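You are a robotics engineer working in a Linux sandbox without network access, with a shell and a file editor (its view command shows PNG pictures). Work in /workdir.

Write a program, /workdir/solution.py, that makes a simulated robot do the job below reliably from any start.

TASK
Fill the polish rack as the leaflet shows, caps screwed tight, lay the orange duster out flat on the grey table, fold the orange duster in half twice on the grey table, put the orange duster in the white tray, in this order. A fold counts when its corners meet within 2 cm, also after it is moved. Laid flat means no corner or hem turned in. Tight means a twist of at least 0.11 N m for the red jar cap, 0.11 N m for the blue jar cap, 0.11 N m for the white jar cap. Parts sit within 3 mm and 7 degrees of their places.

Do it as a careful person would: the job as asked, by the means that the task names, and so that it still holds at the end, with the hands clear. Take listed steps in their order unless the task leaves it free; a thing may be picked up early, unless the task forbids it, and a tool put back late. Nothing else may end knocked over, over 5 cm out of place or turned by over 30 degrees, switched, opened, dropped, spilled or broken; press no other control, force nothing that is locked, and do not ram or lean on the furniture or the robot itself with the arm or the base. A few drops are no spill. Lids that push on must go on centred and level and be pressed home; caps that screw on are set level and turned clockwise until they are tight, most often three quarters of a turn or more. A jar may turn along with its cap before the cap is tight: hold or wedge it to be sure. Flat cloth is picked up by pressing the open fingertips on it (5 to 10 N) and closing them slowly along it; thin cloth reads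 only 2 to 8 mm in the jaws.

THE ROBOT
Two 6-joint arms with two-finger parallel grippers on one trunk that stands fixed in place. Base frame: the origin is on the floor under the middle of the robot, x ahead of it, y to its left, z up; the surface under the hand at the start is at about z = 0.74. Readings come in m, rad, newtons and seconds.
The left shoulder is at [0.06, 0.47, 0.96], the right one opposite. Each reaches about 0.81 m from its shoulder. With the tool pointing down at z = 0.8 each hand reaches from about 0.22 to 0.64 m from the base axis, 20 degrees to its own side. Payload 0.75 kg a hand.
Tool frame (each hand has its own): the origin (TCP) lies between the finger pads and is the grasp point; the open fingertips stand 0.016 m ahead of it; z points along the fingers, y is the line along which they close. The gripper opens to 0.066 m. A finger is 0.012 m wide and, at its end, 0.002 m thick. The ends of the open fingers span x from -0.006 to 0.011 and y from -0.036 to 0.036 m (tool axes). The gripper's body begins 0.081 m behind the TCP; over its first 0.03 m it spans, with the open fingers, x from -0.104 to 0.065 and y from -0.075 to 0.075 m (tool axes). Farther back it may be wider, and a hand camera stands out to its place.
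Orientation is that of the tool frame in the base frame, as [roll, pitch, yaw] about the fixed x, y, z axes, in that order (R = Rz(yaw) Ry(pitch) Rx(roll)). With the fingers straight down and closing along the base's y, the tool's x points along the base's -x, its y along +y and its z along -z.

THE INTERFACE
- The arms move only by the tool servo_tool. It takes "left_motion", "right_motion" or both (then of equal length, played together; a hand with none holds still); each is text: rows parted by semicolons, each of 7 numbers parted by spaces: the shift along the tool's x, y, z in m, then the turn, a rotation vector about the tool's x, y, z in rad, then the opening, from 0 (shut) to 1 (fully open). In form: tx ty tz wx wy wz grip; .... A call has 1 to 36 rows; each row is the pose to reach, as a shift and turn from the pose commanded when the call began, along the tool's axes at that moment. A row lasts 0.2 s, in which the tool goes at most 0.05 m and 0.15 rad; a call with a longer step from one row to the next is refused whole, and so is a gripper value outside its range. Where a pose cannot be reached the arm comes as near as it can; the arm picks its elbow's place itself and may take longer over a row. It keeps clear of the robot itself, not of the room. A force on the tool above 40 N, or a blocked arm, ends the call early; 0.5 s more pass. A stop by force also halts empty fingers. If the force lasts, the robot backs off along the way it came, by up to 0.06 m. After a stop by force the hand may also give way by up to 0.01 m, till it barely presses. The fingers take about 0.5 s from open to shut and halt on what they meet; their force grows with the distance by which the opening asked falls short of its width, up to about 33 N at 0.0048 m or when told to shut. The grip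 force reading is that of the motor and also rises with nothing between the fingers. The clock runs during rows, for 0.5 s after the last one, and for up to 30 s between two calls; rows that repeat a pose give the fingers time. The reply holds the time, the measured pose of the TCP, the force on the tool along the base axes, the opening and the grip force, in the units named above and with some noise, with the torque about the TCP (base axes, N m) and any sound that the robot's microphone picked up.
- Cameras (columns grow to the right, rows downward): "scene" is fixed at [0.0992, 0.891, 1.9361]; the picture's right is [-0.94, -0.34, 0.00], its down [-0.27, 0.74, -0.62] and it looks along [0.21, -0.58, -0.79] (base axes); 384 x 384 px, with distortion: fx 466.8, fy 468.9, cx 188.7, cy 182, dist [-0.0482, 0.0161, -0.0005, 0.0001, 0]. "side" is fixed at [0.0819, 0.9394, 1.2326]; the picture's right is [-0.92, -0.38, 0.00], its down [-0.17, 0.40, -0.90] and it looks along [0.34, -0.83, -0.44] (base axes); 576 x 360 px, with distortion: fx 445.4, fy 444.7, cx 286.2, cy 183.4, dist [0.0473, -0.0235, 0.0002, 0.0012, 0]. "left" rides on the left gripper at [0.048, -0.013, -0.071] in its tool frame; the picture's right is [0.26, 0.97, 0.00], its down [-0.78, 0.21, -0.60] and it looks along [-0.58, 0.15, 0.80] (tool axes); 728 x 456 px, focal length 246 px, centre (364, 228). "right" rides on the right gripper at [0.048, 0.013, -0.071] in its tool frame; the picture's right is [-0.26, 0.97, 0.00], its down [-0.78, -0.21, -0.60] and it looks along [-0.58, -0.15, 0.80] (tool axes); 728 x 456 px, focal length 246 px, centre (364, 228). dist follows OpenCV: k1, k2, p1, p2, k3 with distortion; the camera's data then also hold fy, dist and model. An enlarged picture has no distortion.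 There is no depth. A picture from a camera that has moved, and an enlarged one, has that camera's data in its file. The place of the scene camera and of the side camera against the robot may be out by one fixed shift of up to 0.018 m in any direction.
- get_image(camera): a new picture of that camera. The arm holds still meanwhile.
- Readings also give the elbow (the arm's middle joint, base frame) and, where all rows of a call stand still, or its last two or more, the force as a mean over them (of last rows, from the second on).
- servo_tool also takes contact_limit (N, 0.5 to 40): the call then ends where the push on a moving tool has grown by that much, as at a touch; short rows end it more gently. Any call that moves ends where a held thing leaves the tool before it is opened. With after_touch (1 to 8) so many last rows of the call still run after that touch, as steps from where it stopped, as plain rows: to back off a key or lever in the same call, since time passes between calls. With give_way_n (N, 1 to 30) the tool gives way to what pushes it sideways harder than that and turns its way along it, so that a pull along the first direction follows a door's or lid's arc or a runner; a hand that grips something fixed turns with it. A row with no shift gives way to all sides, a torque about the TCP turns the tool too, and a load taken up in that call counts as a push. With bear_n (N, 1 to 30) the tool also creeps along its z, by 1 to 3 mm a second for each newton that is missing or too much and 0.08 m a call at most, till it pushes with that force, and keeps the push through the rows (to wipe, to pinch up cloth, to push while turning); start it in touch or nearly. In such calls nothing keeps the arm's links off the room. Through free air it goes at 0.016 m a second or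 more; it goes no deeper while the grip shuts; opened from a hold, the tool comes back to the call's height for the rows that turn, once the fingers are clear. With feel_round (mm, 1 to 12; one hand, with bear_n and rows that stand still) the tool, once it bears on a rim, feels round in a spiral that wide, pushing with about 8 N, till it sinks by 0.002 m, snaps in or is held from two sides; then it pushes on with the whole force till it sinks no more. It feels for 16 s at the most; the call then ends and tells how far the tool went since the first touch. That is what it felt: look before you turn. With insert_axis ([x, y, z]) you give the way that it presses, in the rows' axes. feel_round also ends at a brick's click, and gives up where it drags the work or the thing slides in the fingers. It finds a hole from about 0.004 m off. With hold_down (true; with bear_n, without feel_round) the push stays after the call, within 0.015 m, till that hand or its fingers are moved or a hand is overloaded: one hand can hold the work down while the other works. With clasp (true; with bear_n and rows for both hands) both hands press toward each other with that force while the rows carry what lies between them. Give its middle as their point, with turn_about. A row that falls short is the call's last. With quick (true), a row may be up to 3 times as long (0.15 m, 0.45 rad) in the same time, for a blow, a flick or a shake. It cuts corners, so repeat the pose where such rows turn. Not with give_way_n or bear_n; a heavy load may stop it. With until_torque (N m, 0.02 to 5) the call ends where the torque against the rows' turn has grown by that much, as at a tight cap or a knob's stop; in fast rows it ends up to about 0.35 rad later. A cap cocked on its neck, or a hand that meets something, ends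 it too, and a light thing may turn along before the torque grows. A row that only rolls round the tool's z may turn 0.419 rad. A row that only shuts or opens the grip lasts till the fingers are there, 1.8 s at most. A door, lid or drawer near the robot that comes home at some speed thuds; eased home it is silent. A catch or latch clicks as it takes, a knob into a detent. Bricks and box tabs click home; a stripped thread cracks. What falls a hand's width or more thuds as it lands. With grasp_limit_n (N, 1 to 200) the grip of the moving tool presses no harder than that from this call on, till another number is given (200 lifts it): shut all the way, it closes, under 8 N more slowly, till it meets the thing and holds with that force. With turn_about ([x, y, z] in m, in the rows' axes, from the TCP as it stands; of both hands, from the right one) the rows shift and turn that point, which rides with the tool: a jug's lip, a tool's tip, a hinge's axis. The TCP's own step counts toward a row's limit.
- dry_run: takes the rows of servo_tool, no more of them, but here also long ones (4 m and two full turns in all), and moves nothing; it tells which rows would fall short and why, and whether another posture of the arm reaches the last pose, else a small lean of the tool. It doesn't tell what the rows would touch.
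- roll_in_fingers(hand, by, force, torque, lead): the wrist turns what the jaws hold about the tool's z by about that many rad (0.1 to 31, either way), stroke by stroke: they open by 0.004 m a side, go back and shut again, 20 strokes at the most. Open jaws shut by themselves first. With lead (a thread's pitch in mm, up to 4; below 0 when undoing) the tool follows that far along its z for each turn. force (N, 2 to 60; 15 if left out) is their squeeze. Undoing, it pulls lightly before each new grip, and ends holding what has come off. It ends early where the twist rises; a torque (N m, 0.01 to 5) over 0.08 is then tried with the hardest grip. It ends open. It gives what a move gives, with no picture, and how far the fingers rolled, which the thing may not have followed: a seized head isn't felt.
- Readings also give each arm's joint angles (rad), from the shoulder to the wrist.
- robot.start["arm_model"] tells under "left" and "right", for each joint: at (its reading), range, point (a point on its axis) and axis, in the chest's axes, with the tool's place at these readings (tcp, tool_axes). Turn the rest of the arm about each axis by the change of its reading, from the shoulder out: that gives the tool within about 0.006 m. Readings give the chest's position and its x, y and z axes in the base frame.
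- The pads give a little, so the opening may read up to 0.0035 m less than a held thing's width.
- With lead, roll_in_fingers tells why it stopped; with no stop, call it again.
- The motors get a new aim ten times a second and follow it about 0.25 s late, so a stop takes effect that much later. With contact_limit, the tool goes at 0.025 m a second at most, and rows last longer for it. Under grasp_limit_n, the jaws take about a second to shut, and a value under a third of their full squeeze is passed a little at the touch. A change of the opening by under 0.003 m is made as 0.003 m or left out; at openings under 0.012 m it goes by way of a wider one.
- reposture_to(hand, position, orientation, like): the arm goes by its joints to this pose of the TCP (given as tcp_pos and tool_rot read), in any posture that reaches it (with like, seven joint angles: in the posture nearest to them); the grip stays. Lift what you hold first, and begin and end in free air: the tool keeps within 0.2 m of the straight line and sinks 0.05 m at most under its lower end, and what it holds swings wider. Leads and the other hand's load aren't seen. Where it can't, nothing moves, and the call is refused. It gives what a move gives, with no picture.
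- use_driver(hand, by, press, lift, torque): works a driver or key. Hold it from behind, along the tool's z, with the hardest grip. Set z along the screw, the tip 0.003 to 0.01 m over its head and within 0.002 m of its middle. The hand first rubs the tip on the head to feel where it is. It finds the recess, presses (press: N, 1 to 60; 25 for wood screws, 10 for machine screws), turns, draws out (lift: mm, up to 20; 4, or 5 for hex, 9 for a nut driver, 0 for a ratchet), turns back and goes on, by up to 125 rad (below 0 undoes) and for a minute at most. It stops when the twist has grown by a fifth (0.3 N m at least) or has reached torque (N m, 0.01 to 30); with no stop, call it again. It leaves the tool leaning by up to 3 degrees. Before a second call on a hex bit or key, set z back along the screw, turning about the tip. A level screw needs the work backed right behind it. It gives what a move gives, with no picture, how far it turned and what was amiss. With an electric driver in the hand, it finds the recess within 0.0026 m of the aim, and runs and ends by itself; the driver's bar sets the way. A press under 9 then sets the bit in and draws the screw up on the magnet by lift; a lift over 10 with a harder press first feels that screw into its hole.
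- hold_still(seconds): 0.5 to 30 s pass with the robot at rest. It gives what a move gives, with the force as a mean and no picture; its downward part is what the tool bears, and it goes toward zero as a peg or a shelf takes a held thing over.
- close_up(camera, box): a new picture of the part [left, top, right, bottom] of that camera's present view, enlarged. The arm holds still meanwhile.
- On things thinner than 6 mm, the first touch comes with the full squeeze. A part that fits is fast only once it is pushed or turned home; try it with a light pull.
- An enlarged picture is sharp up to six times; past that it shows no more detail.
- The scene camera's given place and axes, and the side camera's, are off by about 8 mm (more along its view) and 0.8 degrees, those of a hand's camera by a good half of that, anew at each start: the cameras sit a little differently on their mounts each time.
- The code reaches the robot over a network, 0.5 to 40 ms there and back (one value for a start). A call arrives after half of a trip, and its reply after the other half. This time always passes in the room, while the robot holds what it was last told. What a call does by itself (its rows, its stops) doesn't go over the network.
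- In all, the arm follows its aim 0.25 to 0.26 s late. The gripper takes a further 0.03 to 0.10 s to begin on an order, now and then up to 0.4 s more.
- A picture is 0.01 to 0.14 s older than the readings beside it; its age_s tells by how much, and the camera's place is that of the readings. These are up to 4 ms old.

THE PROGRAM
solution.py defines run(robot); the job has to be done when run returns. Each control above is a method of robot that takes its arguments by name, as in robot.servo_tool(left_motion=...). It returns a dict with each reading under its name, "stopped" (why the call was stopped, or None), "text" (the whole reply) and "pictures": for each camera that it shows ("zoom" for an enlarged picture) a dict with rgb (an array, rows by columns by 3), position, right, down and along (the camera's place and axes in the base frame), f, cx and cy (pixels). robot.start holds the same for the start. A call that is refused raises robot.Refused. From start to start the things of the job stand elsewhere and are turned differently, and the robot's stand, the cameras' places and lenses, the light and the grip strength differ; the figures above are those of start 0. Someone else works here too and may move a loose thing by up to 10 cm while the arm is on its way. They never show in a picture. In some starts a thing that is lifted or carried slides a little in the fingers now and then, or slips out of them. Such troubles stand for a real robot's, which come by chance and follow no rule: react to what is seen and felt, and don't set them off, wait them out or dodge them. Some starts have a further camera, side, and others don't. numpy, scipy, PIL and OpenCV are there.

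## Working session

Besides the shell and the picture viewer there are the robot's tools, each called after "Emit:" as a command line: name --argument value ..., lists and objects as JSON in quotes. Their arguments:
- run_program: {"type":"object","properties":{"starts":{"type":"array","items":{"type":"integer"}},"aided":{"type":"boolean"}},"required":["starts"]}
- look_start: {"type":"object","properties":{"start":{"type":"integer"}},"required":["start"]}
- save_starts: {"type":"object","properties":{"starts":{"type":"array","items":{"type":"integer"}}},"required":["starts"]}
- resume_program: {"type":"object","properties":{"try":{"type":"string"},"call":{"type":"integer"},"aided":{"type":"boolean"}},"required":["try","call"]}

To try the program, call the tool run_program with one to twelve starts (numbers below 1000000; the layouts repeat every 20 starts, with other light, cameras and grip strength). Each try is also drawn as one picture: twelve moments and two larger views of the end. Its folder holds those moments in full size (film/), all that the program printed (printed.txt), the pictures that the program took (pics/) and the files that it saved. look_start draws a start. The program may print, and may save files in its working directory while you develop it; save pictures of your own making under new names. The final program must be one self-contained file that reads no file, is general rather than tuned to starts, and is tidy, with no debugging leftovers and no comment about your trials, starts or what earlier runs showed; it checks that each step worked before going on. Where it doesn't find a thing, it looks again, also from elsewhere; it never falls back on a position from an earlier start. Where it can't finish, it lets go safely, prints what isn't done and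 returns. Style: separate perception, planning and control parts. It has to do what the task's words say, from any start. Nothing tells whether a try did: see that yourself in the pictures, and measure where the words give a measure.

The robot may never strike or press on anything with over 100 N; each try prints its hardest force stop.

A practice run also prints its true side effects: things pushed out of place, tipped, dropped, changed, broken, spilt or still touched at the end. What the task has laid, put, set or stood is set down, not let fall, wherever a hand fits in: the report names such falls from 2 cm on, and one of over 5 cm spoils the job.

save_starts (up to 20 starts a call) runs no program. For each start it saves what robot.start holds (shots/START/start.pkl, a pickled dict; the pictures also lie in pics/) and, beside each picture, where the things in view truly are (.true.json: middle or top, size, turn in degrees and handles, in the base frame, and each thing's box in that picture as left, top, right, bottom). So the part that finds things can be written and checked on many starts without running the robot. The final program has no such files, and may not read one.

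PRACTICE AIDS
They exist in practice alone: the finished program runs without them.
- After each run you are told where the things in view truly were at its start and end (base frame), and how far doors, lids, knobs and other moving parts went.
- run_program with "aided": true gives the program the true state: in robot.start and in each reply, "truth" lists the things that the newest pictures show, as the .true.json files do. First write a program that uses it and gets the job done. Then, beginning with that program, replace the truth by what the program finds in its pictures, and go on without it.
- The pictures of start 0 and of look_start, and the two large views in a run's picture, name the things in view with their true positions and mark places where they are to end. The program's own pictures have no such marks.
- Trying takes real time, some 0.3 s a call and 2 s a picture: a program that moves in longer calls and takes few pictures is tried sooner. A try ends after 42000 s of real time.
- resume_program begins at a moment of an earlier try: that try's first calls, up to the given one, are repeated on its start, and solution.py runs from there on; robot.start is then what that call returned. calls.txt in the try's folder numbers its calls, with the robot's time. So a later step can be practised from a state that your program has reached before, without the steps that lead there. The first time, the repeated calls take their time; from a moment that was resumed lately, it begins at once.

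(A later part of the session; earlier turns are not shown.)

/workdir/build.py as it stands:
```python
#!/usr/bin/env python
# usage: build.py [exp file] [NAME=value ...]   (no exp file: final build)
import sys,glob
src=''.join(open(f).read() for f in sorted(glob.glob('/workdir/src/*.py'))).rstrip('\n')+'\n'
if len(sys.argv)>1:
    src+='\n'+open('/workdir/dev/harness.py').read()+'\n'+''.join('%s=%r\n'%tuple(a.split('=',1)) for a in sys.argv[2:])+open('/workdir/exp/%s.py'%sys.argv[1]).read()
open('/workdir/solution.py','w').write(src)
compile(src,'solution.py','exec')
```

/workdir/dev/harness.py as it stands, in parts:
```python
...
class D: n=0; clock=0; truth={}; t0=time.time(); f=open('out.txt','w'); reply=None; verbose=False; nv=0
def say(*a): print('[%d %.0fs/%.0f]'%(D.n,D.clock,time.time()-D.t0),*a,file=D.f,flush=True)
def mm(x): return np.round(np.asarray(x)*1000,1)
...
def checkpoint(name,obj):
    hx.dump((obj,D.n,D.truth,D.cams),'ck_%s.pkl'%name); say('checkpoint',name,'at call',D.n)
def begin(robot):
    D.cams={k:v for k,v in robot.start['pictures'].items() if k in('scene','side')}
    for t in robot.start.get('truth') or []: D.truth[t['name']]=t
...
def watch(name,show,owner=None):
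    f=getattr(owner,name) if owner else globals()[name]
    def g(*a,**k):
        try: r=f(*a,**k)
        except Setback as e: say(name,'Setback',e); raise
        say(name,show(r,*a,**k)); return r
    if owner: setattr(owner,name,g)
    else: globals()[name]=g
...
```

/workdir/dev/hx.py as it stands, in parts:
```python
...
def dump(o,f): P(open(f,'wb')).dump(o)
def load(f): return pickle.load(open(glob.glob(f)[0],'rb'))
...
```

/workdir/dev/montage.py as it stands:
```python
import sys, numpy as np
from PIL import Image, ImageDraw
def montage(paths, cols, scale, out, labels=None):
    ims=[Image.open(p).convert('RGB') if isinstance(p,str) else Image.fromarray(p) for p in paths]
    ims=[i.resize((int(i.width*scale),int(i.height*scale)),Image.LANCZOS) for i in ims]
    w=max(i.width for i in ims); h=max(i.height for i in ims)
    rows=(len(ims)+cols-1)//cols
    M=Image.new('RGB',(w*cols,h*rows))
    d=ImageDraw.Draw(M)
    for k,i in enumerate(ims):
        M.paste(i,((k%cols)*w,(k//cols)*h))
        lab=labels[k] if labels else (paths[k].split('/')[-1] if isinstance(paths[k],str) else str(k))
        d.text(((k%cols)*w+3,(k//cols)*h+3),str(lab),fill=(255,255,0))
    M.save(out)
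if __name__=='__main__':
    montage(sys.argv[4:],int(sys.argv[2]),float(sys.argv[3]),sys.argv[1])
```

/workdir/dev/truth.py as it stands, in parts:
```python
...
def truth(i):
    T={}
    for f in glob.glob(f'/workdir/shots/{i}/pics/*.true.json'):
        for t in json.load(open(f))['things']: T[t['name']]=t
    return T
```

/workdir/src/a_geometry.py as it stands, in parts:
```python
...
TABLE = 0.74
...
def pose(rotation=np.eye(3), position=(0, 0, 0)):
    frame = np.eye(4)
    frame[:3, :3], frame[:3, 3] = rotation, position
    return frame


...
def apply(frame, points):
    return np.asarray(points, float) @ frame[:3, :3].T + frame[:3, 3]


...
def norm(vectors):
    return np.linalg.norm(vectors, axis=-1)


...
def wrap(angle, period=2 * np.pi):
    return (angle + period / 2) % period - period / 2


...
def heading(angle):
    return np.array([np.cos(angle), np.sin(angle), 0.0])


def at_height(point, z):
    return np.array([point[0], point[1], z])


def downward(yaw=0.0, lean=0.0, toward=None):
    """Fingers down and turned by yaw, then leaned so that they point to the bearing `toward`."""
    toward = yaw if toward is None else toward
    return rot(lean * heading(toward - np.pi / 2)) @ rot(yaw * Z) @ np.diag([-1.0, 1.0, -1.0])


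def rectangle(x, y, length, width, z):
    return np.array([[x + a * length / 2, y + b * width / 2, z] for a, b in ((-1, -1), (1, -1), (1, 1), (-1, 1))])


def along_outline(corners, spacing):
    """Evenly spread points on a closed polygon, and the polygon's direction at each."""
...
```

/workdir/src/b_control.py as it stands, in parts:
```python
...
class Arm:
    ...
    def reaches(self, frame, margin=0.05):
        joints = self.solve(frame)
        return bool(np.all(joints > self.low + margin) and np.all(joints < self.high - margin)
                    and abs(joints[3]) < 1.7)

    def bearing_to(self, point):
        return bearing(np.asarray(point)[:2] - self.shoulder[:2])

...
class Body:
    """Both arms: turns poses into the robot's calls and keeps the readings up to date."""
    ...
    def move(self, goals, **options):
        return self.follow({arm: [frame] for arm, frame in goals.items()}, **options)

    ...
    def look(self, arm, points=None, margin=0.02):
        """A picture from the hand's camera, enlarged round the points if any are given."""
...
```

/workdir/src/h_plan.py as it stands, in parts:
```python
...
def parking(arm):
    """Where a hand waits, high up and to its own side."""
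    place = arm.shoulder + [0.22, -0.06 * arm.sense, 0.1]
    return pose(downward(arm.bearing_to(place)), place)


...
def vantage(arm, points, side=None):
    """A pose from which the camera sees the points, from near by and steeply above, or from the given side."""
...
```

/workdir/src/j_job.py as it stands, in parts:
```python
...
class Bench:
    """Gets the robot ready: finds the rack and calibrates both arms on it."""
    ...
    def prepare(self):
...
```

```bash
cd /workdir && cat exp/x1.py exp/x2.py exp/x3.py exp/x4.py exp/x5.py exp/x6.py dev/sh.py dev/hx.py dev/truth.py; ./o.sh 030
```

```text
watch('spot_rack',lambda r,v,*a:r is not None and (mm(r[:3,3]),dg(rotvec(r[:3,:3])),np.round(fit_rack(v,r)[1:],2).tolist(),round(v.focal)))
watch('calibrate',lambda r,arm,*a:(dg(arm.errors[:6]),mm(arm.errors[6:12]),dg(arm.errors[12:]),np.round(r[1],2).tolist()))
def run(robot):
    begin(robot); body=Body(robot); b=Bench(body); b.prepare(); checkpoint('ready',b)
    rng=np.random.default_rng(0)
    for k in range(8):
        G={a:pose(downward(rng.uniform(-1,1),rng.uniform(0,.25),a.bearing_to(p)),p) for a in body.arms for p in [np.array([rng.uniform(.3,.52),-a.sense*rng.uniform(.2,.45),rng.uniform(.88,.95)])]}
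        body.move(G); say('big',[diff(a.tool,G[a]) for a in G])
        for i in range(3): body.settle(G,within=0,tries=1); say('   fix',[diff(a.tool,G[a]) for a in G])
        G={a:shifted(G[a],-.03*Z) for a in G}
        body.move(G,speed=.05); say('   down',[diff(a.tool,G[a]) for a in G])
def run(robot):
    begin(robot); body=Body(robot); R=[]
    for r in (.28,.42,.56):
        G={a:pose(downward(0),a.shoulder+r*heading(.4*a.sense)-.07*Z) for a in body.arms}
        body.move(G); cmd={a:a.forward(a.joints+a.lag) for a in G}
        def step(d,n=1,tag=''):
            if tag=='hold': body.call('hold_still',seconds=1)
            else: body.servo({a:[[0,0,d*(k+1)/n,0,0,0,1] for k in range(n)] for a in G})
            for a in G: cmd[a]=cmd[a]@nudge([0,0,d,0,0,0])
            R.append((r,d,tag,[a.inverse(cmd[a]) for a in G],[a.joints for a in G],[a.reported for a in G],[a.force for a in G]))
        step(-.03,3)
        for k in range(4): step(0)
        for k in range(3): step(0,tag='hold')
        for k in range(10): step(.004)
        for k in range(2): step(0,5)
        for k in range(10): step(-.004)
    hx.dump(R,'r.pkl')
exec(open('/workdir/exp/cl3.py').read())
def run(robot):
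    b=restore(robot,'017_start7','s2'); body=b.body; y=-.03; xn=.35
    sp=Spread([hx.load('/workdir/runs/017*/v/%04d.pkl'%k) for k in (85,87)])
    fold1(body,sp,side=.008,short=.016)
    b.sp=sp=survey(body,zone(.41,y,.08)); checkpoint('f1',b)
    fold2(body,sp,body.right)
    b.sp=sp=survey(body,zone(.41,y,.08)); checkpoint('f2',b); offsets(np.pi/2-.1)
exec(open('/workdir/exp/cl3.py').read())
def trial(body,arm,p,u,inner,width,tilt,depth,corner,tag):
    inset=inner-width/2
    y0=near_yaw(arm,p,bearing(u)-np.pi/2); G=stance(arm,at_height(p+inset*u,TABLE+.004),y0,tilt*u)
    other=body.arms[arm is body.left]
    body.move({other:parking(other),arm:shifted(G,.06*Z)},grip=1)
    if corner: q=refine(body,arm,p)
    else:
        sp=Spread([body.look(arm,[p],.06)],TABLE+.006); P=sp.outline; P=P[np.abs(np.cross(P-p,u)[:,2])<.006]; q=P[np.argmin(norm(P-p))]
    G=shifted(G,(q-p)*[1,1,0]); say('TRIAL',tag,inner,width,tilt,depth,describe(G),mm(q-p))
    pinch2(body,{arm:G},width=width,depth=depth,look=2); T=arm.tool
    body.move({arm:shifted(T,.035*Z+.01*u)},speed=.08); state(body,' lifted',[arm]); close_look(body,[arm])
    body.move({arm:shifted(T,.012*Z-.004*u)},speed=.08); body.set_grip([arm],.025,1)
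    body.follow({arm:[shifted(arm.tool,-.02*u+.015*Z),shifted(arm.tool,-.02*u+.08*Z)]},speed=.12)
def run(robot):
    b=restore(robot,'020_start7','f1'); body=b.body; L,R=body.arms
    fl,fr,nl,nr=corners_of(b.sp); c,ex,ey,w,h=box_of(b.sp)
    exec(TRIALS)
exec(open('/workdir/exp/cl3.py').read())
def offsets(dirn):
    C=np.array(D.truth['orange duster']['own_corners']); C=C[np.argsort(C[:,2])]; a=heading(dirn); 
    C0=np.array(D.truth['orange duster']['own_corners']); d=C0-C0[0]
    say('OFFSETS along',mm(d@a),'across',mm(d@np.cross(a,Z)),'z',mm(d[:,2]),'spread',mm(norm((C0[:,None]-C0)[...,:2]).max()))
def carry(body,sp,kind):
    L,arm=body.arms; fl,fr,nl,nr=corners_of(sp); c=(fl+fr+nl+nr)/4; us=unit(np.cross(Z,fr-nr)); offsets(bearing(us))
    if kind=='A': p,u,tilt,width,inset=nr+.22*(fr-nr),us,.55,.06,.016
    if kind=='B': p,u,tilt,width,inset=nr+.5*(nl-nr),unit(fr-nr),.45,.046,.012
    if kind=='C': p,u,tilt,width,inset=nr+.75*(nl-nr),unit(fr-nr),.45,.046,.012
    if kind in 'DE': p,u,tilt,width,inset=nr+.45*(fr-nr),us,.6,.064,.022
    y0=near_yaw(arm,p,bearing(u)-np.pi/2); G=stance(arm,at_height(p+inset*u,TABLE+.02),y0,tilt*u); say(describe(G))
    body.move({L:parking(L),arm:shifted(G,.07*Z)},grip=1)
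    q=edge_at(body,arm,p,u); say(mm(q-p))
    T=shifted(G,(TABLE-min(apply(G,[0,s*width/2,FINGERTIP])[2] for s in (-1,1)))*Z)
    body.move({arm:shifted(T,.03*Z-.005*u)},grip=width/FULL_OPENING); body.move({arm:shifted(T,.001*Z)},speed=.04,rest=1); state(body,' down',[arm]); close_look(body,[arm])
    end=.017 if kind=='D' else .0; ws=[.052,.04,.028,.017]
    for w in ws: body.move({arm:shifted(T,-(width-w)/2*np.sin(tilt)*Z*.8+(width-w)*.25*u)},grip=w/FULL_OPENING,speed=.04,rest=1)
    if not end: body.set_grip([arm],0,1)
    state(body,' shut',[arm]); say(D.reply['right_grasp_force']); close_look(body,[arm]); p0=tip_of(arm.tool)
    body.follow({arm:[stance(arm,p0+.03*Z+.005*u,y0,tilt*u),stance(arm,p0+.09*Z+.03*u,y0,.3*u),stance(arm,p0+.17*Z+.06*u,y0,.1*u)]},speed=.1); state(body,' lifted',[arm]); snap(body,'side',c+.08*Z,.2)
    tray=np.array([.708,-.382,TABLE]); tyaw=np.radians(19); v=heading(tyaw); y1=y0+wrap(tyaw-bearing(u)); tray=tray+np.cross(Z,v)*((p-c)@np.cross(Z,u))
    def at(d,h,l): return stance(arm,at_height(tray+d*v,TABLE+h),y1,l*v)
    body.move({arm:at(.04,.2,.1)},speed=.15,rest=2)
    body.follow({arm:[at(.04,.135,.1),at(.015,.11,.2),at(-.02,.07,.3),at(-.05,.04,.35),at(-.06,.028,.35)]},speed=.08); state(body,' laid',[arm]); snap(body,'side',tray,.2)
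    body.set_grip([arm],.035,1); p=tip_of(arm.tool)
    body.follow({arm:[stance(arm,p-.012*v+.03*Z,y1,.3*v),stance(arm,p-.02*v+.12*Z,y1,.3*v)]},speed=.1); body.set_grip([arm],1,1); snap(body,'side',tray,.2); offsets(bearing(us)+wrap(tyaw-bearing(u)))
def run(robot):
    b=restore(robot,'024_start7','f2'); carry(b.body,b.sp,KIND)
exec(open('/workdir/exp/cl3.py').read())
def film(body,arm,p,u,inner,gap,tilts,widths,press):
    """inner tip stays put at `inner` from the hem; outer tip slides on the table"""
    y0=near_yaw(arm,p,bearing(u)-np.pi/2); G=stance(arm,at_height(p,TABLE+.004),y0,tilts[0]*u)
    body.move({arm:shifted(G,.06*Z)},grip=1); q=edge_at(body,arm,p,u); say('hem',mm(q-p))
    def at(t,w,dz): return at_tip(at_height(q+(inner-w/2*np.cos(t))*u,TABLE+w/2*np.sin(t)+dz),downward(y0,t,bearing(u)))
    body.move({arm:at(tilts[0],widths[0],.02)},grip=widths[0]/FULL_OPENING)
    for t,w in zip(tilts,widths):
        body.move({arm:at(t,max(w,.008),-press)},grip=w/FULL_OPENING,speed=.04,rest=2,pressing=True); state(body,' step',[arm]); body.look(arm,apply(arm.tool,[0,0,.01]),.028)
    T=arm.tool; body.move({arm:shifted(T,.03*Z+.008*u)},speed=.08,rest=2); state(body,' lifted',[arm]); body.look(arm,apply(arm.tool,[0,0,.01]),.028)
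    body.move({arm:shifted(T,.012*Z-.004*u)},speed=.08); body.set_grip([arm],.025,1)
    body.follow({arm:[shifted(arm.tool,-.02*u+.015*Z),shifted(arm.tool,-.02*u+.08*Z)]},speed=.12); body.look(arm); say(cloth_truth())
def run(robot):
    b=restore(robot,'028_start7','f1'); body=b.body; L,R=body.arms
    fl,fr,nl,nr=corners_of(b.sp); u=unit(nl-nr); body.move({L:parking(L)})
    film(body,R,nr+.016*unit(fr-nr),u,.032,0,[.12,.18,.25,.35,.45],[.042,.032,.023,.014,0],.004)
    body.move({R:parking(R)})
    film(body,L,nl+.02*unit(fl-nl),-u,.026,0,[.2,.3,.45,.7,.75],[.036,.028,.021,.014,0],.003)
# sh.py RUN cols height [from] [to] [kinds]: montage of v/*.png (+ views if 'v' in kinds)
import sys,glob,os; sys.path.insert(0,'/workdir/dev')
import hx; hx.source(globals())
run,cols,H=sys.argv[1],int(sys.argv[2]),int(sys.argv[3]); a=int(sys.argv[4]) if len(sys.argv)>4 else 0; b=int(sys.argv[5]) if len(sys.argv)>5 else 1e9; kinds=sys.argv[6] if len(sys.argv)>6 else 'pc'
ims=[]
for f in sorted(glob.glob('/workdir/runs/%s*/v/*'%run)):
    n=os.path.basename(f); k='v' if n.endswith('pkl') else 'p' if n[4]=='.' else n[4]
    if not a<=int(n[:4])<=b or k not in kinds: continue
    im=hx.load(f).rgb[...,::-1].astype(np.uint8) if k=='v' else cv2.imread(f)
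    im=cv2.resize(im,None,fx=H/im.shape[0],fy=H/im.shape[0],interpolation=cv2.INTER_AREA)[:H].copy()
    cv2.putText(im,f.split('/')[3].split('start')[1]+':'+n[:-4].lstrip('0'),(2,12),0,.45,(0,255,255)); ims.append(im)
rows=[np.hstack(ims[i:i+cols]) for i in range(0,len(ims),cols)]; W=max(r.shape[1] for r in rows)
cv2.imwrite('/workdir/view/m.png',np.vstack([np.pad(r,((0,0),(0,W-r.shape[1]),(0,0))) for r in rows])); print(len(ims),W,H*len(rows))
# pickling of objects whose classes live in the concatenated source
import pickle,glob,io,numpy as np
G={}
def _new(name): c=G[name]; return c.__new__(c)
class P(pickle.Pickler):
    def reducer_override(s,o):
        c=type(o)
        if G.get(c.__name__) is c and c.__module__==G['__name__']:
            d={k:v for k,v in o.__dict__.items() if k!='robot'}
            if c.__name__=='View': d['rgb']=d['rgb'].astype(np.float16)
            return _new,(c.__name__,),d,None,None,_set
        return NotImplemented
def _set(o,d):
    if 'rgb' in d: d['rgb']=d['rgb'].astype(np.float32)
    o.__dict__.update(d)
def dump(o,f): P(open(f,'wb')).dump(o)
def load(f): return pickle.load(open(glob.glob(f)[0],'rb'))
def source(g):
    global G
    exec(compile(''.join(open(f).read() for f in sorted(glob.glob('/workdir/src/*.py'))),'src','exec'),g); G=g
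    np.set_printoptions(precision=2,suppress=True,linewidth=220)
import json,glob
def truth(i):
    T={}
    for f in glob.glob(f'/workdir/shots/{i}/pics/*.true.json'):
        for t in json.load(open(f))['things']: T[t['name']]=t
    return T
== /workdir/runs/030_start7/out.txt
[111 226s/64] hem [-0.3 2.2 2.]
[113 228s/68] step [('r', [360.8, -148.6, 742.8], (41.5), [0.9, -0.3, 7.8])]
[115 230s/71] step [('r', [360.8, -140.1, 743.2], (31.3), [3.9, 5.5, 13.1])]
[117 231s/76] step [('r', [360.8, -138.9, 742.9], (22.3), [2. , 0.2, 10.4])]
[119 232s/79] step [('r', [360.9, -135.6, 742.6], (13.0), [1.9, -3.4, 14.8])]
[121 234s/83] step [('r', [360.2, -130.2, 743.2], (7.7), [1.6, 0.1, 10.2])]
[123 235s/86] lifted [('r', [356.1, -121.3, 767.5], (7.1), [0.6, -1.1, -5.])]
[128 238s/97] [[313, 87, 743], [336, -187, 743], [331, -169, 756], [321, 98, 745]], 'top', 0.757, 'open', 0.52)
[131 245s/101] hem [0.8 -17.9 2.]
[133 247s/105] step [('l', [347.6, 84.4, 742.], (35.7), [2.2, 1.8, 12.5])]
[135 248s/109] step [('l', [347.4, 82.6, 742.7], (27.0), [1.5, 0.6, 6.4])]
[137 250s/113] step [('l', [349.2, 76.2, 744.4], (20.5), [3.1, -2.3, 0.3])]
[139 251s/118] step [('l', [348. , 71.3, 744.2], (14.3), [-2.1, 3.1, 8.6])]
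```

```bash
cd /workdir && python dev/sh.py 030 4 290 112 140 v
```

```text
12 1852 870
```

View /workdir/view/m.png

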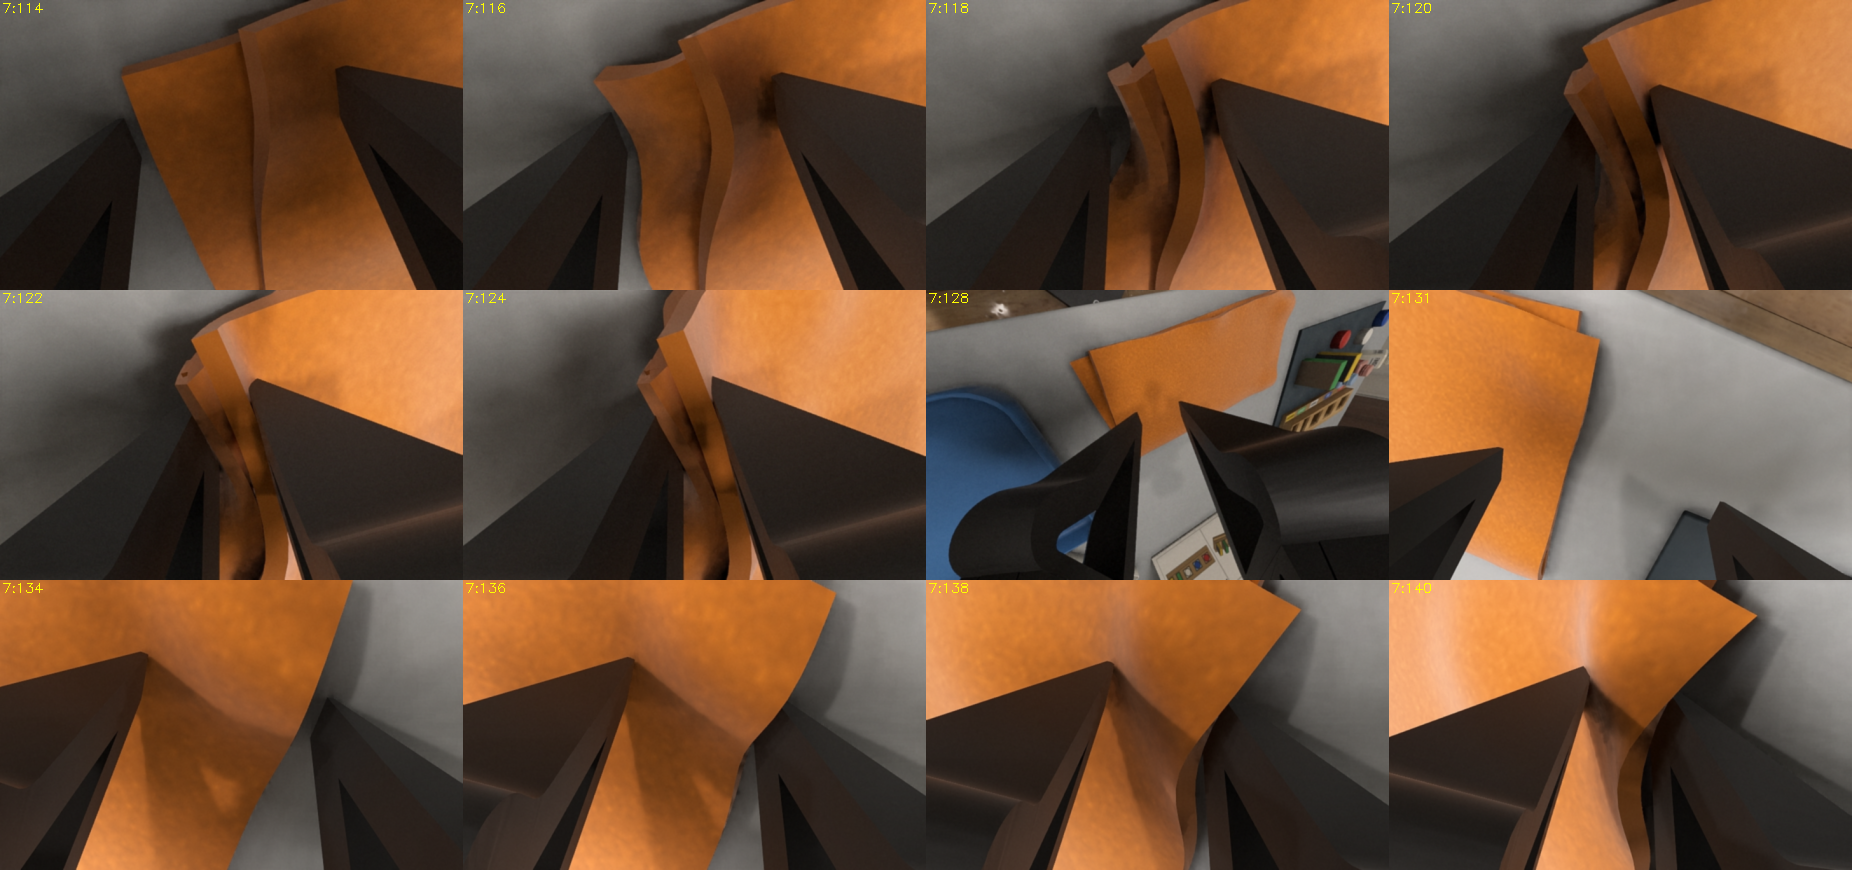

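```bash
cd /workdir
python - <<'E'
import sys; sys.path.insert(0,'dev')
from truth import truth
import json,numpy as np
T=truth(10)
for k,v in T.items(): print(k,{a:b for a,b in v.items() if a not in('name','box')})
for i in range(20):
    T=truth(i); m=[v for k,v in T.items() if 'mat' in k or 'board' in k][0]; c=np.array(m.get('centre') or m.get('top'))
    print(i,' | '.join('%s %d %d %d y%d t%d'%(k.replace(' jar','').replace('polish ','').replace(' block','')[:9],*np.round((np.array(v['centre'])-[c[0],c[1],.74])*1000),v.get('yaw',0),v.get('tilt',0)) for k,v in sorted(T.items()) if any(s in k for s in('jar','block','rack')) and 'leaf' not in k))
E
python - <<'E'
import pickle
L=pickle.load(open('/workdir/runs/009_start10/log.pkl','rb')); print(type(L),len(L)); print(type(L[0]), L[0].keys() if hasattr(L[0],'keys') else len(L[0]))
E
cat dev/show.py; ls runs/009_start10 runs/009_start10/pics | head -40
```

```text
coarse compound jar {'centre': [0.435, 0.398, 0.773], 'size': [0.034, 0.034, 0.053], 'yaw': -90.0, 'tilt': 0, 'foot_top_z': [0.746, 0.799]}
fine compound jar {'centre': [0.435, 0.336, 0.773], 'size': [0.034, 0.034, 0.053], 'yaw': -90.0, 'tilt': 0, 'foot_top_z': [0.746, 0.799]}
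finish compound jar {'centre': [0.435, 0.46, 0.773], 'size': [0.034, 0.034, 0.053], 'yaw': -90.0, 'tilt': 0, 'foot_top_z': [0.746, 0.799]}
rough sanding block {'centre': [0.4, 0.243, 0.774], 'size': [0.018, 0.046, 0.056], 'yaw': -90.0, 'tilt': 0, 'foot_top_z': [0.746, 0.802]}
smooth sanding block {'centre': [0.4, 0.289, 0.774], 'size': [0.018, 0.046, 0.056], 'yaw': -90.0, 'tilt': 0, 'foot_top_z': [0.746, 0.802]}
red jar cap {'centre': [0.365, 0.336, 0.753], 'size': [0.031, 0.031, 0.015], 'yaw': 90.0, 'tilt': 0, 'foot_top_z': [0.746, 0.761]}
blue jar cap {'centre': [0.366, 0.486, 0.753], 'size': [0.031, 0.031, 0.015], 'yaw': 161.0, 'tilt': 0, 'foot_top_z': [0.746, 0.761]}
white jar cap {'centre': [0.365, 0.398, 0.753], 'size': [0.031, 0.031, 0.015], 'yaw': 90.0, 'tilt': 0, 'foot_top_z': [0.746, 0.761]}
orange duster {'centre': [0.376, -0.31, 0.764], 'corners': [[0.291, -0.194, 0.782], [0.376, -0.417, 0.781], [0.445, -0.376, 0.75], [0.343, -0.209, 0.747]], 'top_z': 0.805, 'own_corners': [[0.391, -0.293, 0.747], [0.445, -0.376, 0.75], [0.428, -0.279, 0.789], [0.291, -0.194, 0.782]], 'lies_open': 0.32}
grey table {'top': [0.598, 0.045, 0.74], 'size': [1.224, 0.676], 'yaw': -90.0}
linen tray {'top': [0.659, -0.329, 0.744], 'size': [0.209, 0.209], 'yaw': -84.0}
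hard rubber board {'centre': [0.46, 0.355, 0.743], 'size': [0.29, 0.27, 0.006], 'yaw': -90.0, 'tilt': 0, 'foot_top_z': [0.74, 0.746]}
beech polish rack {'centre': [0.53, 0.355, 0.759], 'size': [0.256, 0.082, 0.026], 'yaw': -90.0, 'tilt': 0, 'foot_top_z': [0.746, 0.772]}
blue dish {'centre': [0.403, -0.318, 0.755], 'size': [0.24, 0.21, 0.03], 'yaw': -94.0, 'tilt': 0, 'foot_top_z': [0.74, 0.77]}
0 beech rac 70 0 19 y-90 t0 | blue cap -142 130 12 y-142 t17 | coarse co -25 43 33 y-90 t0 | fine comp -25 -19 33 y-90 t0 | finish co -25 105 33 y-90 t0 | red cap -95 -19 13 y90 t0 | rough san -60 -112 34 y-90 t0 | smooth sa -60 -66 34 y-90 t0 | white cap -95 43 13 y90 t0
1 beech rac 70 0 19 y-90 t0 | blue cap -8 106 13 y-164 t0 | coarse co -25 43 33 y-90 t0 | fine comp -25 -19 33 y-90 t0 | finish co -87 164 29 y89 t11 | red cap -95 -19 13 y90 t0 | rough san -60 -112 34 y-90 t0 | smooth sa -60 -66 34 y-90 t0 | white cap -95 43 13 y90 t0
2 beech rac 70 0 19 y-90 t0 | blue cap -148 139 11 y-52 t13 | coarse co -25 43 33 y-90 t0 | fine comp -25 -19 33 y-90 t0 | finish co -65 138 33 y-45 t0 | red cap -95 -19 13 y90 t0 | rough san -60 -112 34 y-90 t0 | smooth sa -60 -66 34 y-90 t0 | white cap -95 43 13 y90 t0
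<class 'list'> 48
<class 'dict'> dict_keys(['n', 'cam', 'tag', 'pic', 'read', 'state', 'truth'])
import sys,pickle,glob; sys.path.insert(0,'/workdir/dev')
from montage import montage
run=glob.glob('/workdir/runs/%s*'%sys.argv[1])[0]
L=pickle.load(open(run+'/log.pkl','rb'))
sel=eval(sys.argv[4]) if len(sys.argv)>4 else range(len(L))
sel=[i for i in sel if i<len(L)]
montage([L[i]['pic']['rgb'] for i in sel],int(sys.argv[2]),float(sys.argv[3]),'/workdir/view/m.png',['%d %s'%(i,L[i]['tag']) for i in sel])
runs/009_start10:
calls.txt
film
film.png
log.pkl
out.txt
pics
printed.txt
solution.py

runs/009_start10/pics:
000_left.json
000_left.png
000_right.json
000_right.png
000_scene.json
000_scene.png
000_side.json
000_side.png
002_left.json
002_left.png
003_zoom.json
003_zoom.png
004_zoom.json
004_zoom.png
005_zoom.json
005_zoom.png
006_zoom.json
006_zoom.png
007_zoom.json
007_zoom.png
008_zoom.json
008_zoom.png
009_zoom.json
009_zoom.png
011_left.json
011_left.png
012_zoom.json
012_zoom.png
013_zoom.jsonTraceback (most recent call last):
  File "<stdin>", line 7, in <module>
IndexError: list index out of range
```

```bash
cd /workdir && python - <<'E'
import sys; sys.path.insert(0,'dev')
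from truth import truth
import json,numpy as np
nom={'coarse':(-25,43),'fine':(-25,-19),'finish':(-25,105),'red':(-95,-19),'white':(-95,43),'rough':(-60,-112),'smooth':(-60,-66),'blue':(0,0)}
for i in range(20):
    T=truth(i); r=T.get('beech polish rack'); 
    if r is None: print(i,'no rack'); continue
    c=np.array(r['centre'])-[.07,0,0]; out=[]
    for k,v in sorted(T.items()):
        n=k.split()[0]
        if n in nom and any(s in k for s in('jar','block')):
            p=np.round((np.array(v['centre'])-[c[0],c[1],.74])*1000).astype(int)
            if np.hypot(*(p[:2]-nom[n]))>3 or v['tilt']: out.append('%s %d %d %d y%d t%d'%(n,*p,v['yaw'],v['tilt']))
    print(i,c[:2].round(3),' | '.join(out), 'MISSING',[n for n in nom if not any(k.startswith(n) and ('jar' in k or 'block' in k) for k in T)])
import pickle
L=pickle.load(open('/workdir/runs/009_start10/log.pkl','rb')); print([(i,l['tag']) for i,l in enumerate(L)])
E
```

```text
0 [0.46  0.355] blue -142 130 12 y-142 t17 MISSING []
1 [0.46  0.355] blue -8 106 13 y-164 t0 | finish -87 164 29 y89 t11 MISSING []
2 [0.51  0.305] blue -148 139 11 y-52 t13 | finish -65 138 33 y-45 t0 MISSING []
3 no rack
4 [0.46  0.255] blue -16 148 13 y-163 t23 | finish -152 70 30 y61 t10 MISSING []
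5 [0.46  0.355] blue -122 133 13 y113 t0 | coarse -22 77 33 y67 t0 | finish -19 161 30 y-77 t11 MISSING []
6 [0.51  0.305] blue -143 108 12 y105 t17 | coarse -38 71 33 y147 t0 | finish -38 134 33 y147 t0 MISSING []
7 no rack
8 [0.46  0.355] blue -141 145 11 y70 t14 | finish -13 139 33 y-64 t0 | white -81 70 13 y113 t0 MISSING []
9 [0.51  0.305] blue -86 101 13 y-122 t0 | smooth -149 117 28 y2 t0 MISSING []
10 [0.46  0.355] blue -94 131 13 y161 t0 MISSING []
11 [0.51  0.305] blue -95 105 13 y90 t0 | finish -154 132 30 y83 t12 MISSING []
12 [0.46  0.255] blue -81 156 11 y-79 t14 | finish -152 79 30 y165 t11 | smooth -143 153 28 y-57 t0 MISSING []
13 [0.51  0.305] blue -128 114 13 y-94 t0 | finish -35 138 33 y-74 t0 MISSING []
14 [0.46  0.255] blue -144 155 11 y109 t12 | finish -85 160 30 y-27 t11 MISSING []
15 [0.46  0.255] blue -143 95 11 y-76 t16 | finish -98 166 30 y-20 t9 MISSING []
16 [0.46  0.355] blue -89 139 13 y118 t0 | white -115 67 13 y76 t0 MISSING []
17 [0.46  0.255] blue -145 159 7 y138 t0 | finish -30 134 33 y95 t0 | white -109 85 13 y-15 t0 MISSING []
18 [0.51  0.305] blue -149 40 11 y-148 t12 | finish -15 125 33 y155 t0 MISSING []
19 [0.46  0.455] blue -115 87 13 y-3 t0 | finish -34 117 33 y14 t0 MISSING []
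[(0, ''), (1, ''), (2, ''), (3, ''), (4, ''), (5, ''), (6, ''), (7, ''), (8, ''), (9, ''), (10, ''), (11, ''), (12, ''), (13, ''), (14, ''), (15, ''), (16, ''), (17, ''), (18, ''), (19, ''), (20, ''), (21, ''), (22, ''), (23, ''), (24, ''), (25, ''), (26, ''), (27, ''), (28, ''), (29, ''), (30, ''), (31, ''), (32, ''), (33, ''), (34, ''), (35, ''), (36, ''), (37, ''), (38, ''), (39, ''), (40, ''), (41, ''), (42, ''), (43, 'grip'), (44, 'grip'), (45, 'grip'), (46, 'grip'), (47, 'grip')]
```

```bash
cd /workdir && python - <<'E'
import sys; sys.path.insert(0,'dev')
from truth import truth
import json,numpy as np
for i in (3,7):
    T=truth(i); print(i,[(k,v.get('centre') or v.get('top'),v.get('yaw'),v.get('tilt')) for k,v in T.items() if 'dust' not in k])
E
python dev/show.py 009 3 .8 "[1,5,9,14,20,30]"
```

```text
3 [('coarse compound jar', [0.485, 0.348, 0.773], -90.0, 0), ('fine compound jar', [0.485, 0.286, 0.773], -90.0, 0), ('finish compound jar', [0.487, 0.426, 0.773], 33.0, 0), ('rough sanding block', [0.45, 0.193, 0.774], -90.0, 0), ('smooth sanding block', [0.45, 0.239, 0.774], -90.0, 0), ('red jar cap', [0.415, 0.286, 0.753], 90.0, 0), ('blue jar cap', [0.396, 0.398, 0.753], -22.0, 0), ('white jar cap', [0.415, 0.348, 0.753], 90.0, 0), ('grey table', [0.648, -0.005, 0.74], -90.0, None), ('linen tray', [0.684, -0.386, 0.744], -90.0, None), ('blue dish', [0.448, -0.367, 0.755], -91.0, 0)]
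7 [('coarse compound jar', [0.485, 0.348, 0.773], -90.0, 0), ('fine compound jar', [0.485, 0.286, 0.773], -90.0, 0), ('finish compound jar', [0.492, 0.459, 0.771], 99.0, 18), ('rough sanding block', [0.45, 0.193, 0.774], -90.0, 0), ('smooth sanding block', [0.45, 0.239, 0.774], -90.0, 0), ('red jar cap', [0.415, 0.286, 0.753], 90.0, 0), ('blue jar cap', [0.406, 0.444, 0.753], -120.0, 0), ('white jar cap', [0.43, 0.389, 0.753], -86.0, 0), ('grey table', [0.648, -0.005, 0.74], -90.0, None), ('linen tray', [0.708, -0.382, 0.744], -71.0, None), ('blue dish', [0.435, -0.36, 0.755], -92.0, 0), ('hard rubber board', [0.51, 0.305, 0.743], -90.0, 0)]
```

View /workdir/view/m.png

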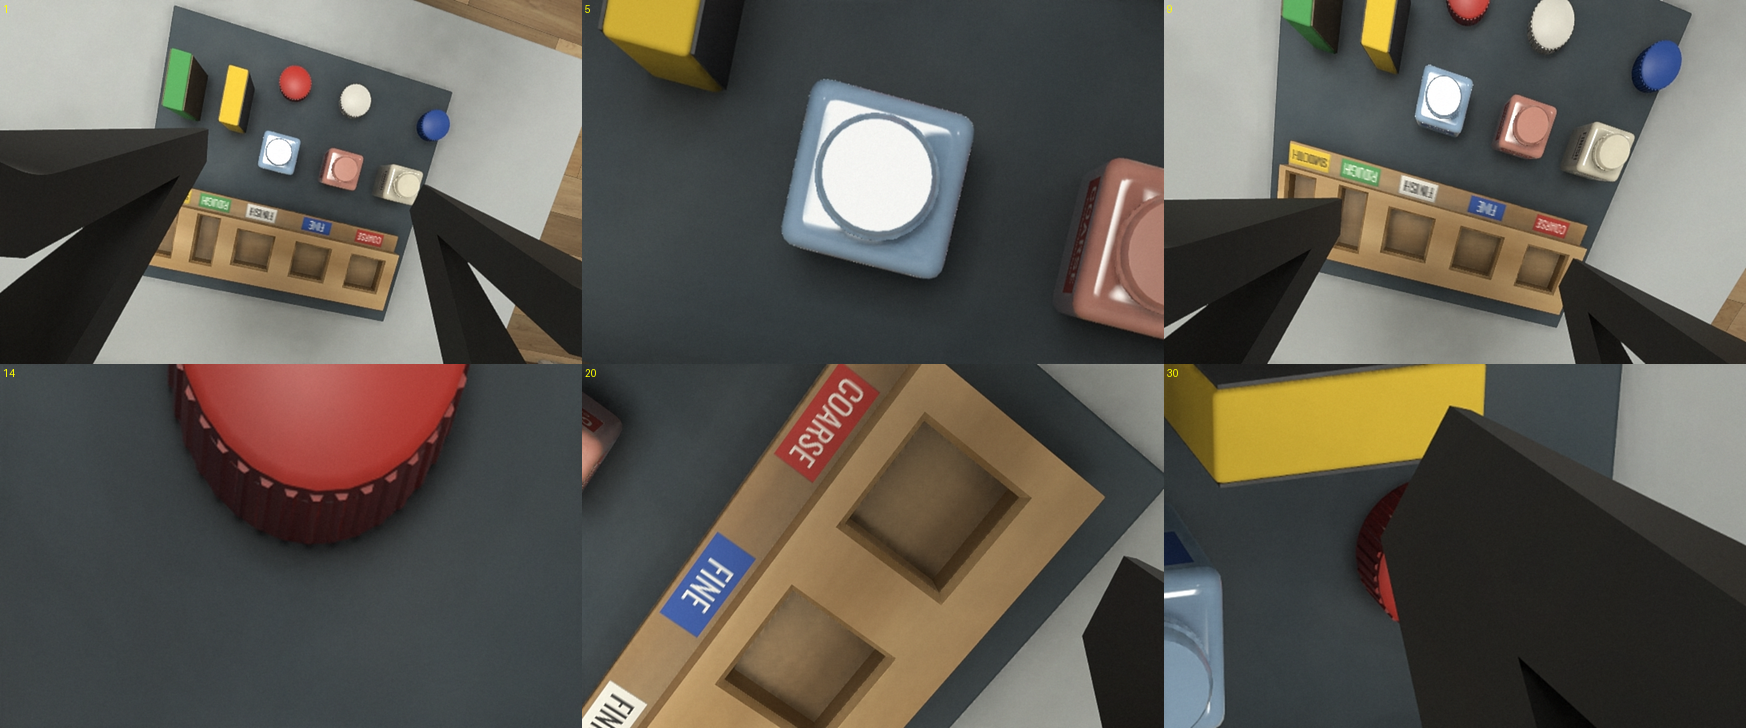

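```bash
cd /workdir && python dev/show.py 009 6 .42 "range(0,48)"; ls runs/00[2-6]*/log.pkl; ls runs/002*/pics | head -30
```

```text
runs/004_start0/log.pkl
runs/004_start2/log.pkl
runs/004_start5/log.pkl
runs/005_start7/log.pkl
runs/006_start7/log.pkl
000_left.json
000_left.png
000_right.json
000_right.png
000_scene.json
000_scene.png
000_side.json
000_side.png
001_zoom.json
001_zoom.png
002_zoom.json
002_zoom.png
003_zoom.json
003_zoom.png
004_zoom.json
004_zoom.png
006_left.json
006_left.png
007_zoom.json
007_zoom.png
008_zoom.json
008_zoom.png
```

View /workdir/view/m.png

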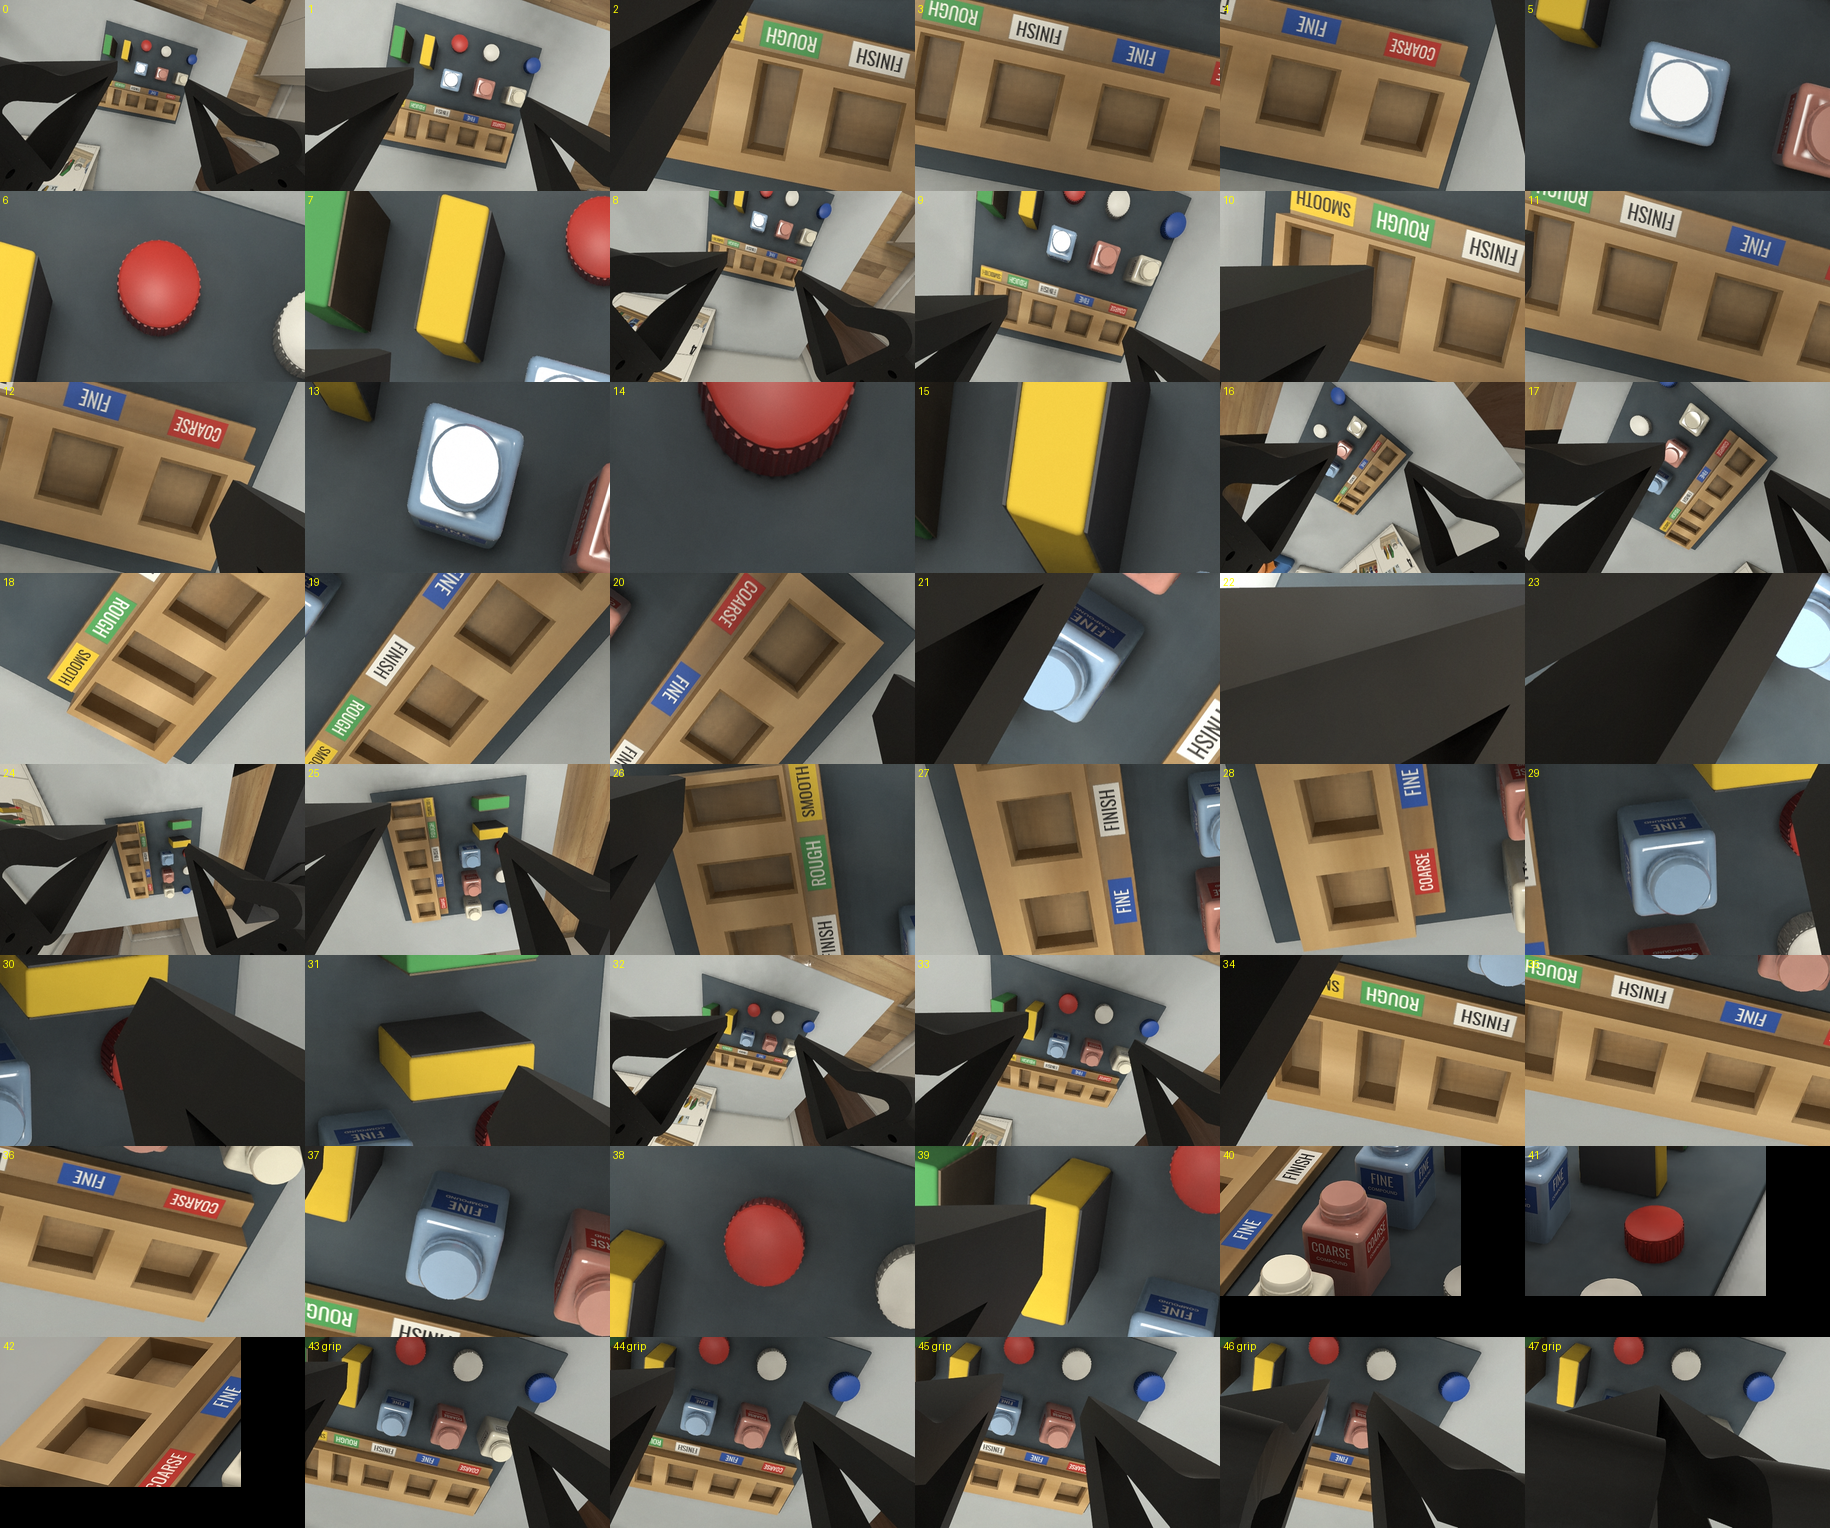

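```bash
cd /workdir && cat > exp/x7.py <<'E'
def zone(x,y,a=.16,b=.14,z=TABLE): r=rectangle(x,y,2*a,2*b,z); return np.vstack([r,along_outline(r,.06)[0]])
watch('calibrate',lambda r,b,arm,*a:(arm.side,r),Bench)
def run(robot):
    begin(robot); body=Body(robot); b=Bench(body); L,R=body.arms; S={}
    try:
        b.prepare(); checkpoint('ready',b); S['rack']=b.rack; S['truth0']=dict(D.truth)
        Zn=apply(b.rack,zone(-.14,.03,.11,.18,.02)); S['survey']=[]
        for side in (None,heading(2.2),heading(-2.2)):
            body.move({L:vantage(L,Zn,side)},rest=1); S['survey'].append(body.look(L,Zn,.03))
        S['truth1']=dict(D.truth); S['hover']={}
        for k,t in list(D.truth.items()):
            if 'jar' in k or 'block' in k:
                vs=[]
                for d in (0,np.pi/2):
                    t=D.truth[k]; p=at_height(t['centre'],.875 if d else .845); yaw=np.radians(t['yaw'])+d
                    yaw=L.bearing_to(p)+wrap(yaw-L.bearing_to(p),np.pi); T=pose(downward(yaw),p)
                    if L.reaches(T): body.move({L:T},rest=1); vs.append((body.look(L,[t['centre']],.05),dict(D.truth)))
                S['hover'][k]=vs
        body.move({L:parking(L)}); S['table']=[]
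        for arm,z in ((R,zone(.42,-.33,.14,.16)),(R,zone(.68,-.38,.14,.14)),(R,zone(.42,-.05,.2,.2)),(L,zone(.42,.05,.2,.2))):
            o=body.arms[arm is L]; body.move({arm:vantage(arm,z),o:parking(o)},rest=1); S['table'].append(body.look(arm))
        S['truth2']=dict(D.truth)
        say('moved',[(k,mm(np.subtract(t.get('centre') or t['top'],u.get('centre') or u['top']))) for k,t in D.truth.items() for u in [S['truth0'].get(k)] if u and norm(np.subtract(t.get('centre') or t['top'],u.get('centre') or u['top']))>.004])
        say('rack err',mm(b.rack[:2,3]-D.truth['beech polish rack']['centre'][:2]))
    finally: hx.dump(S,'S.pkl')
E
./build.py x7
```

```text
(no output)
```

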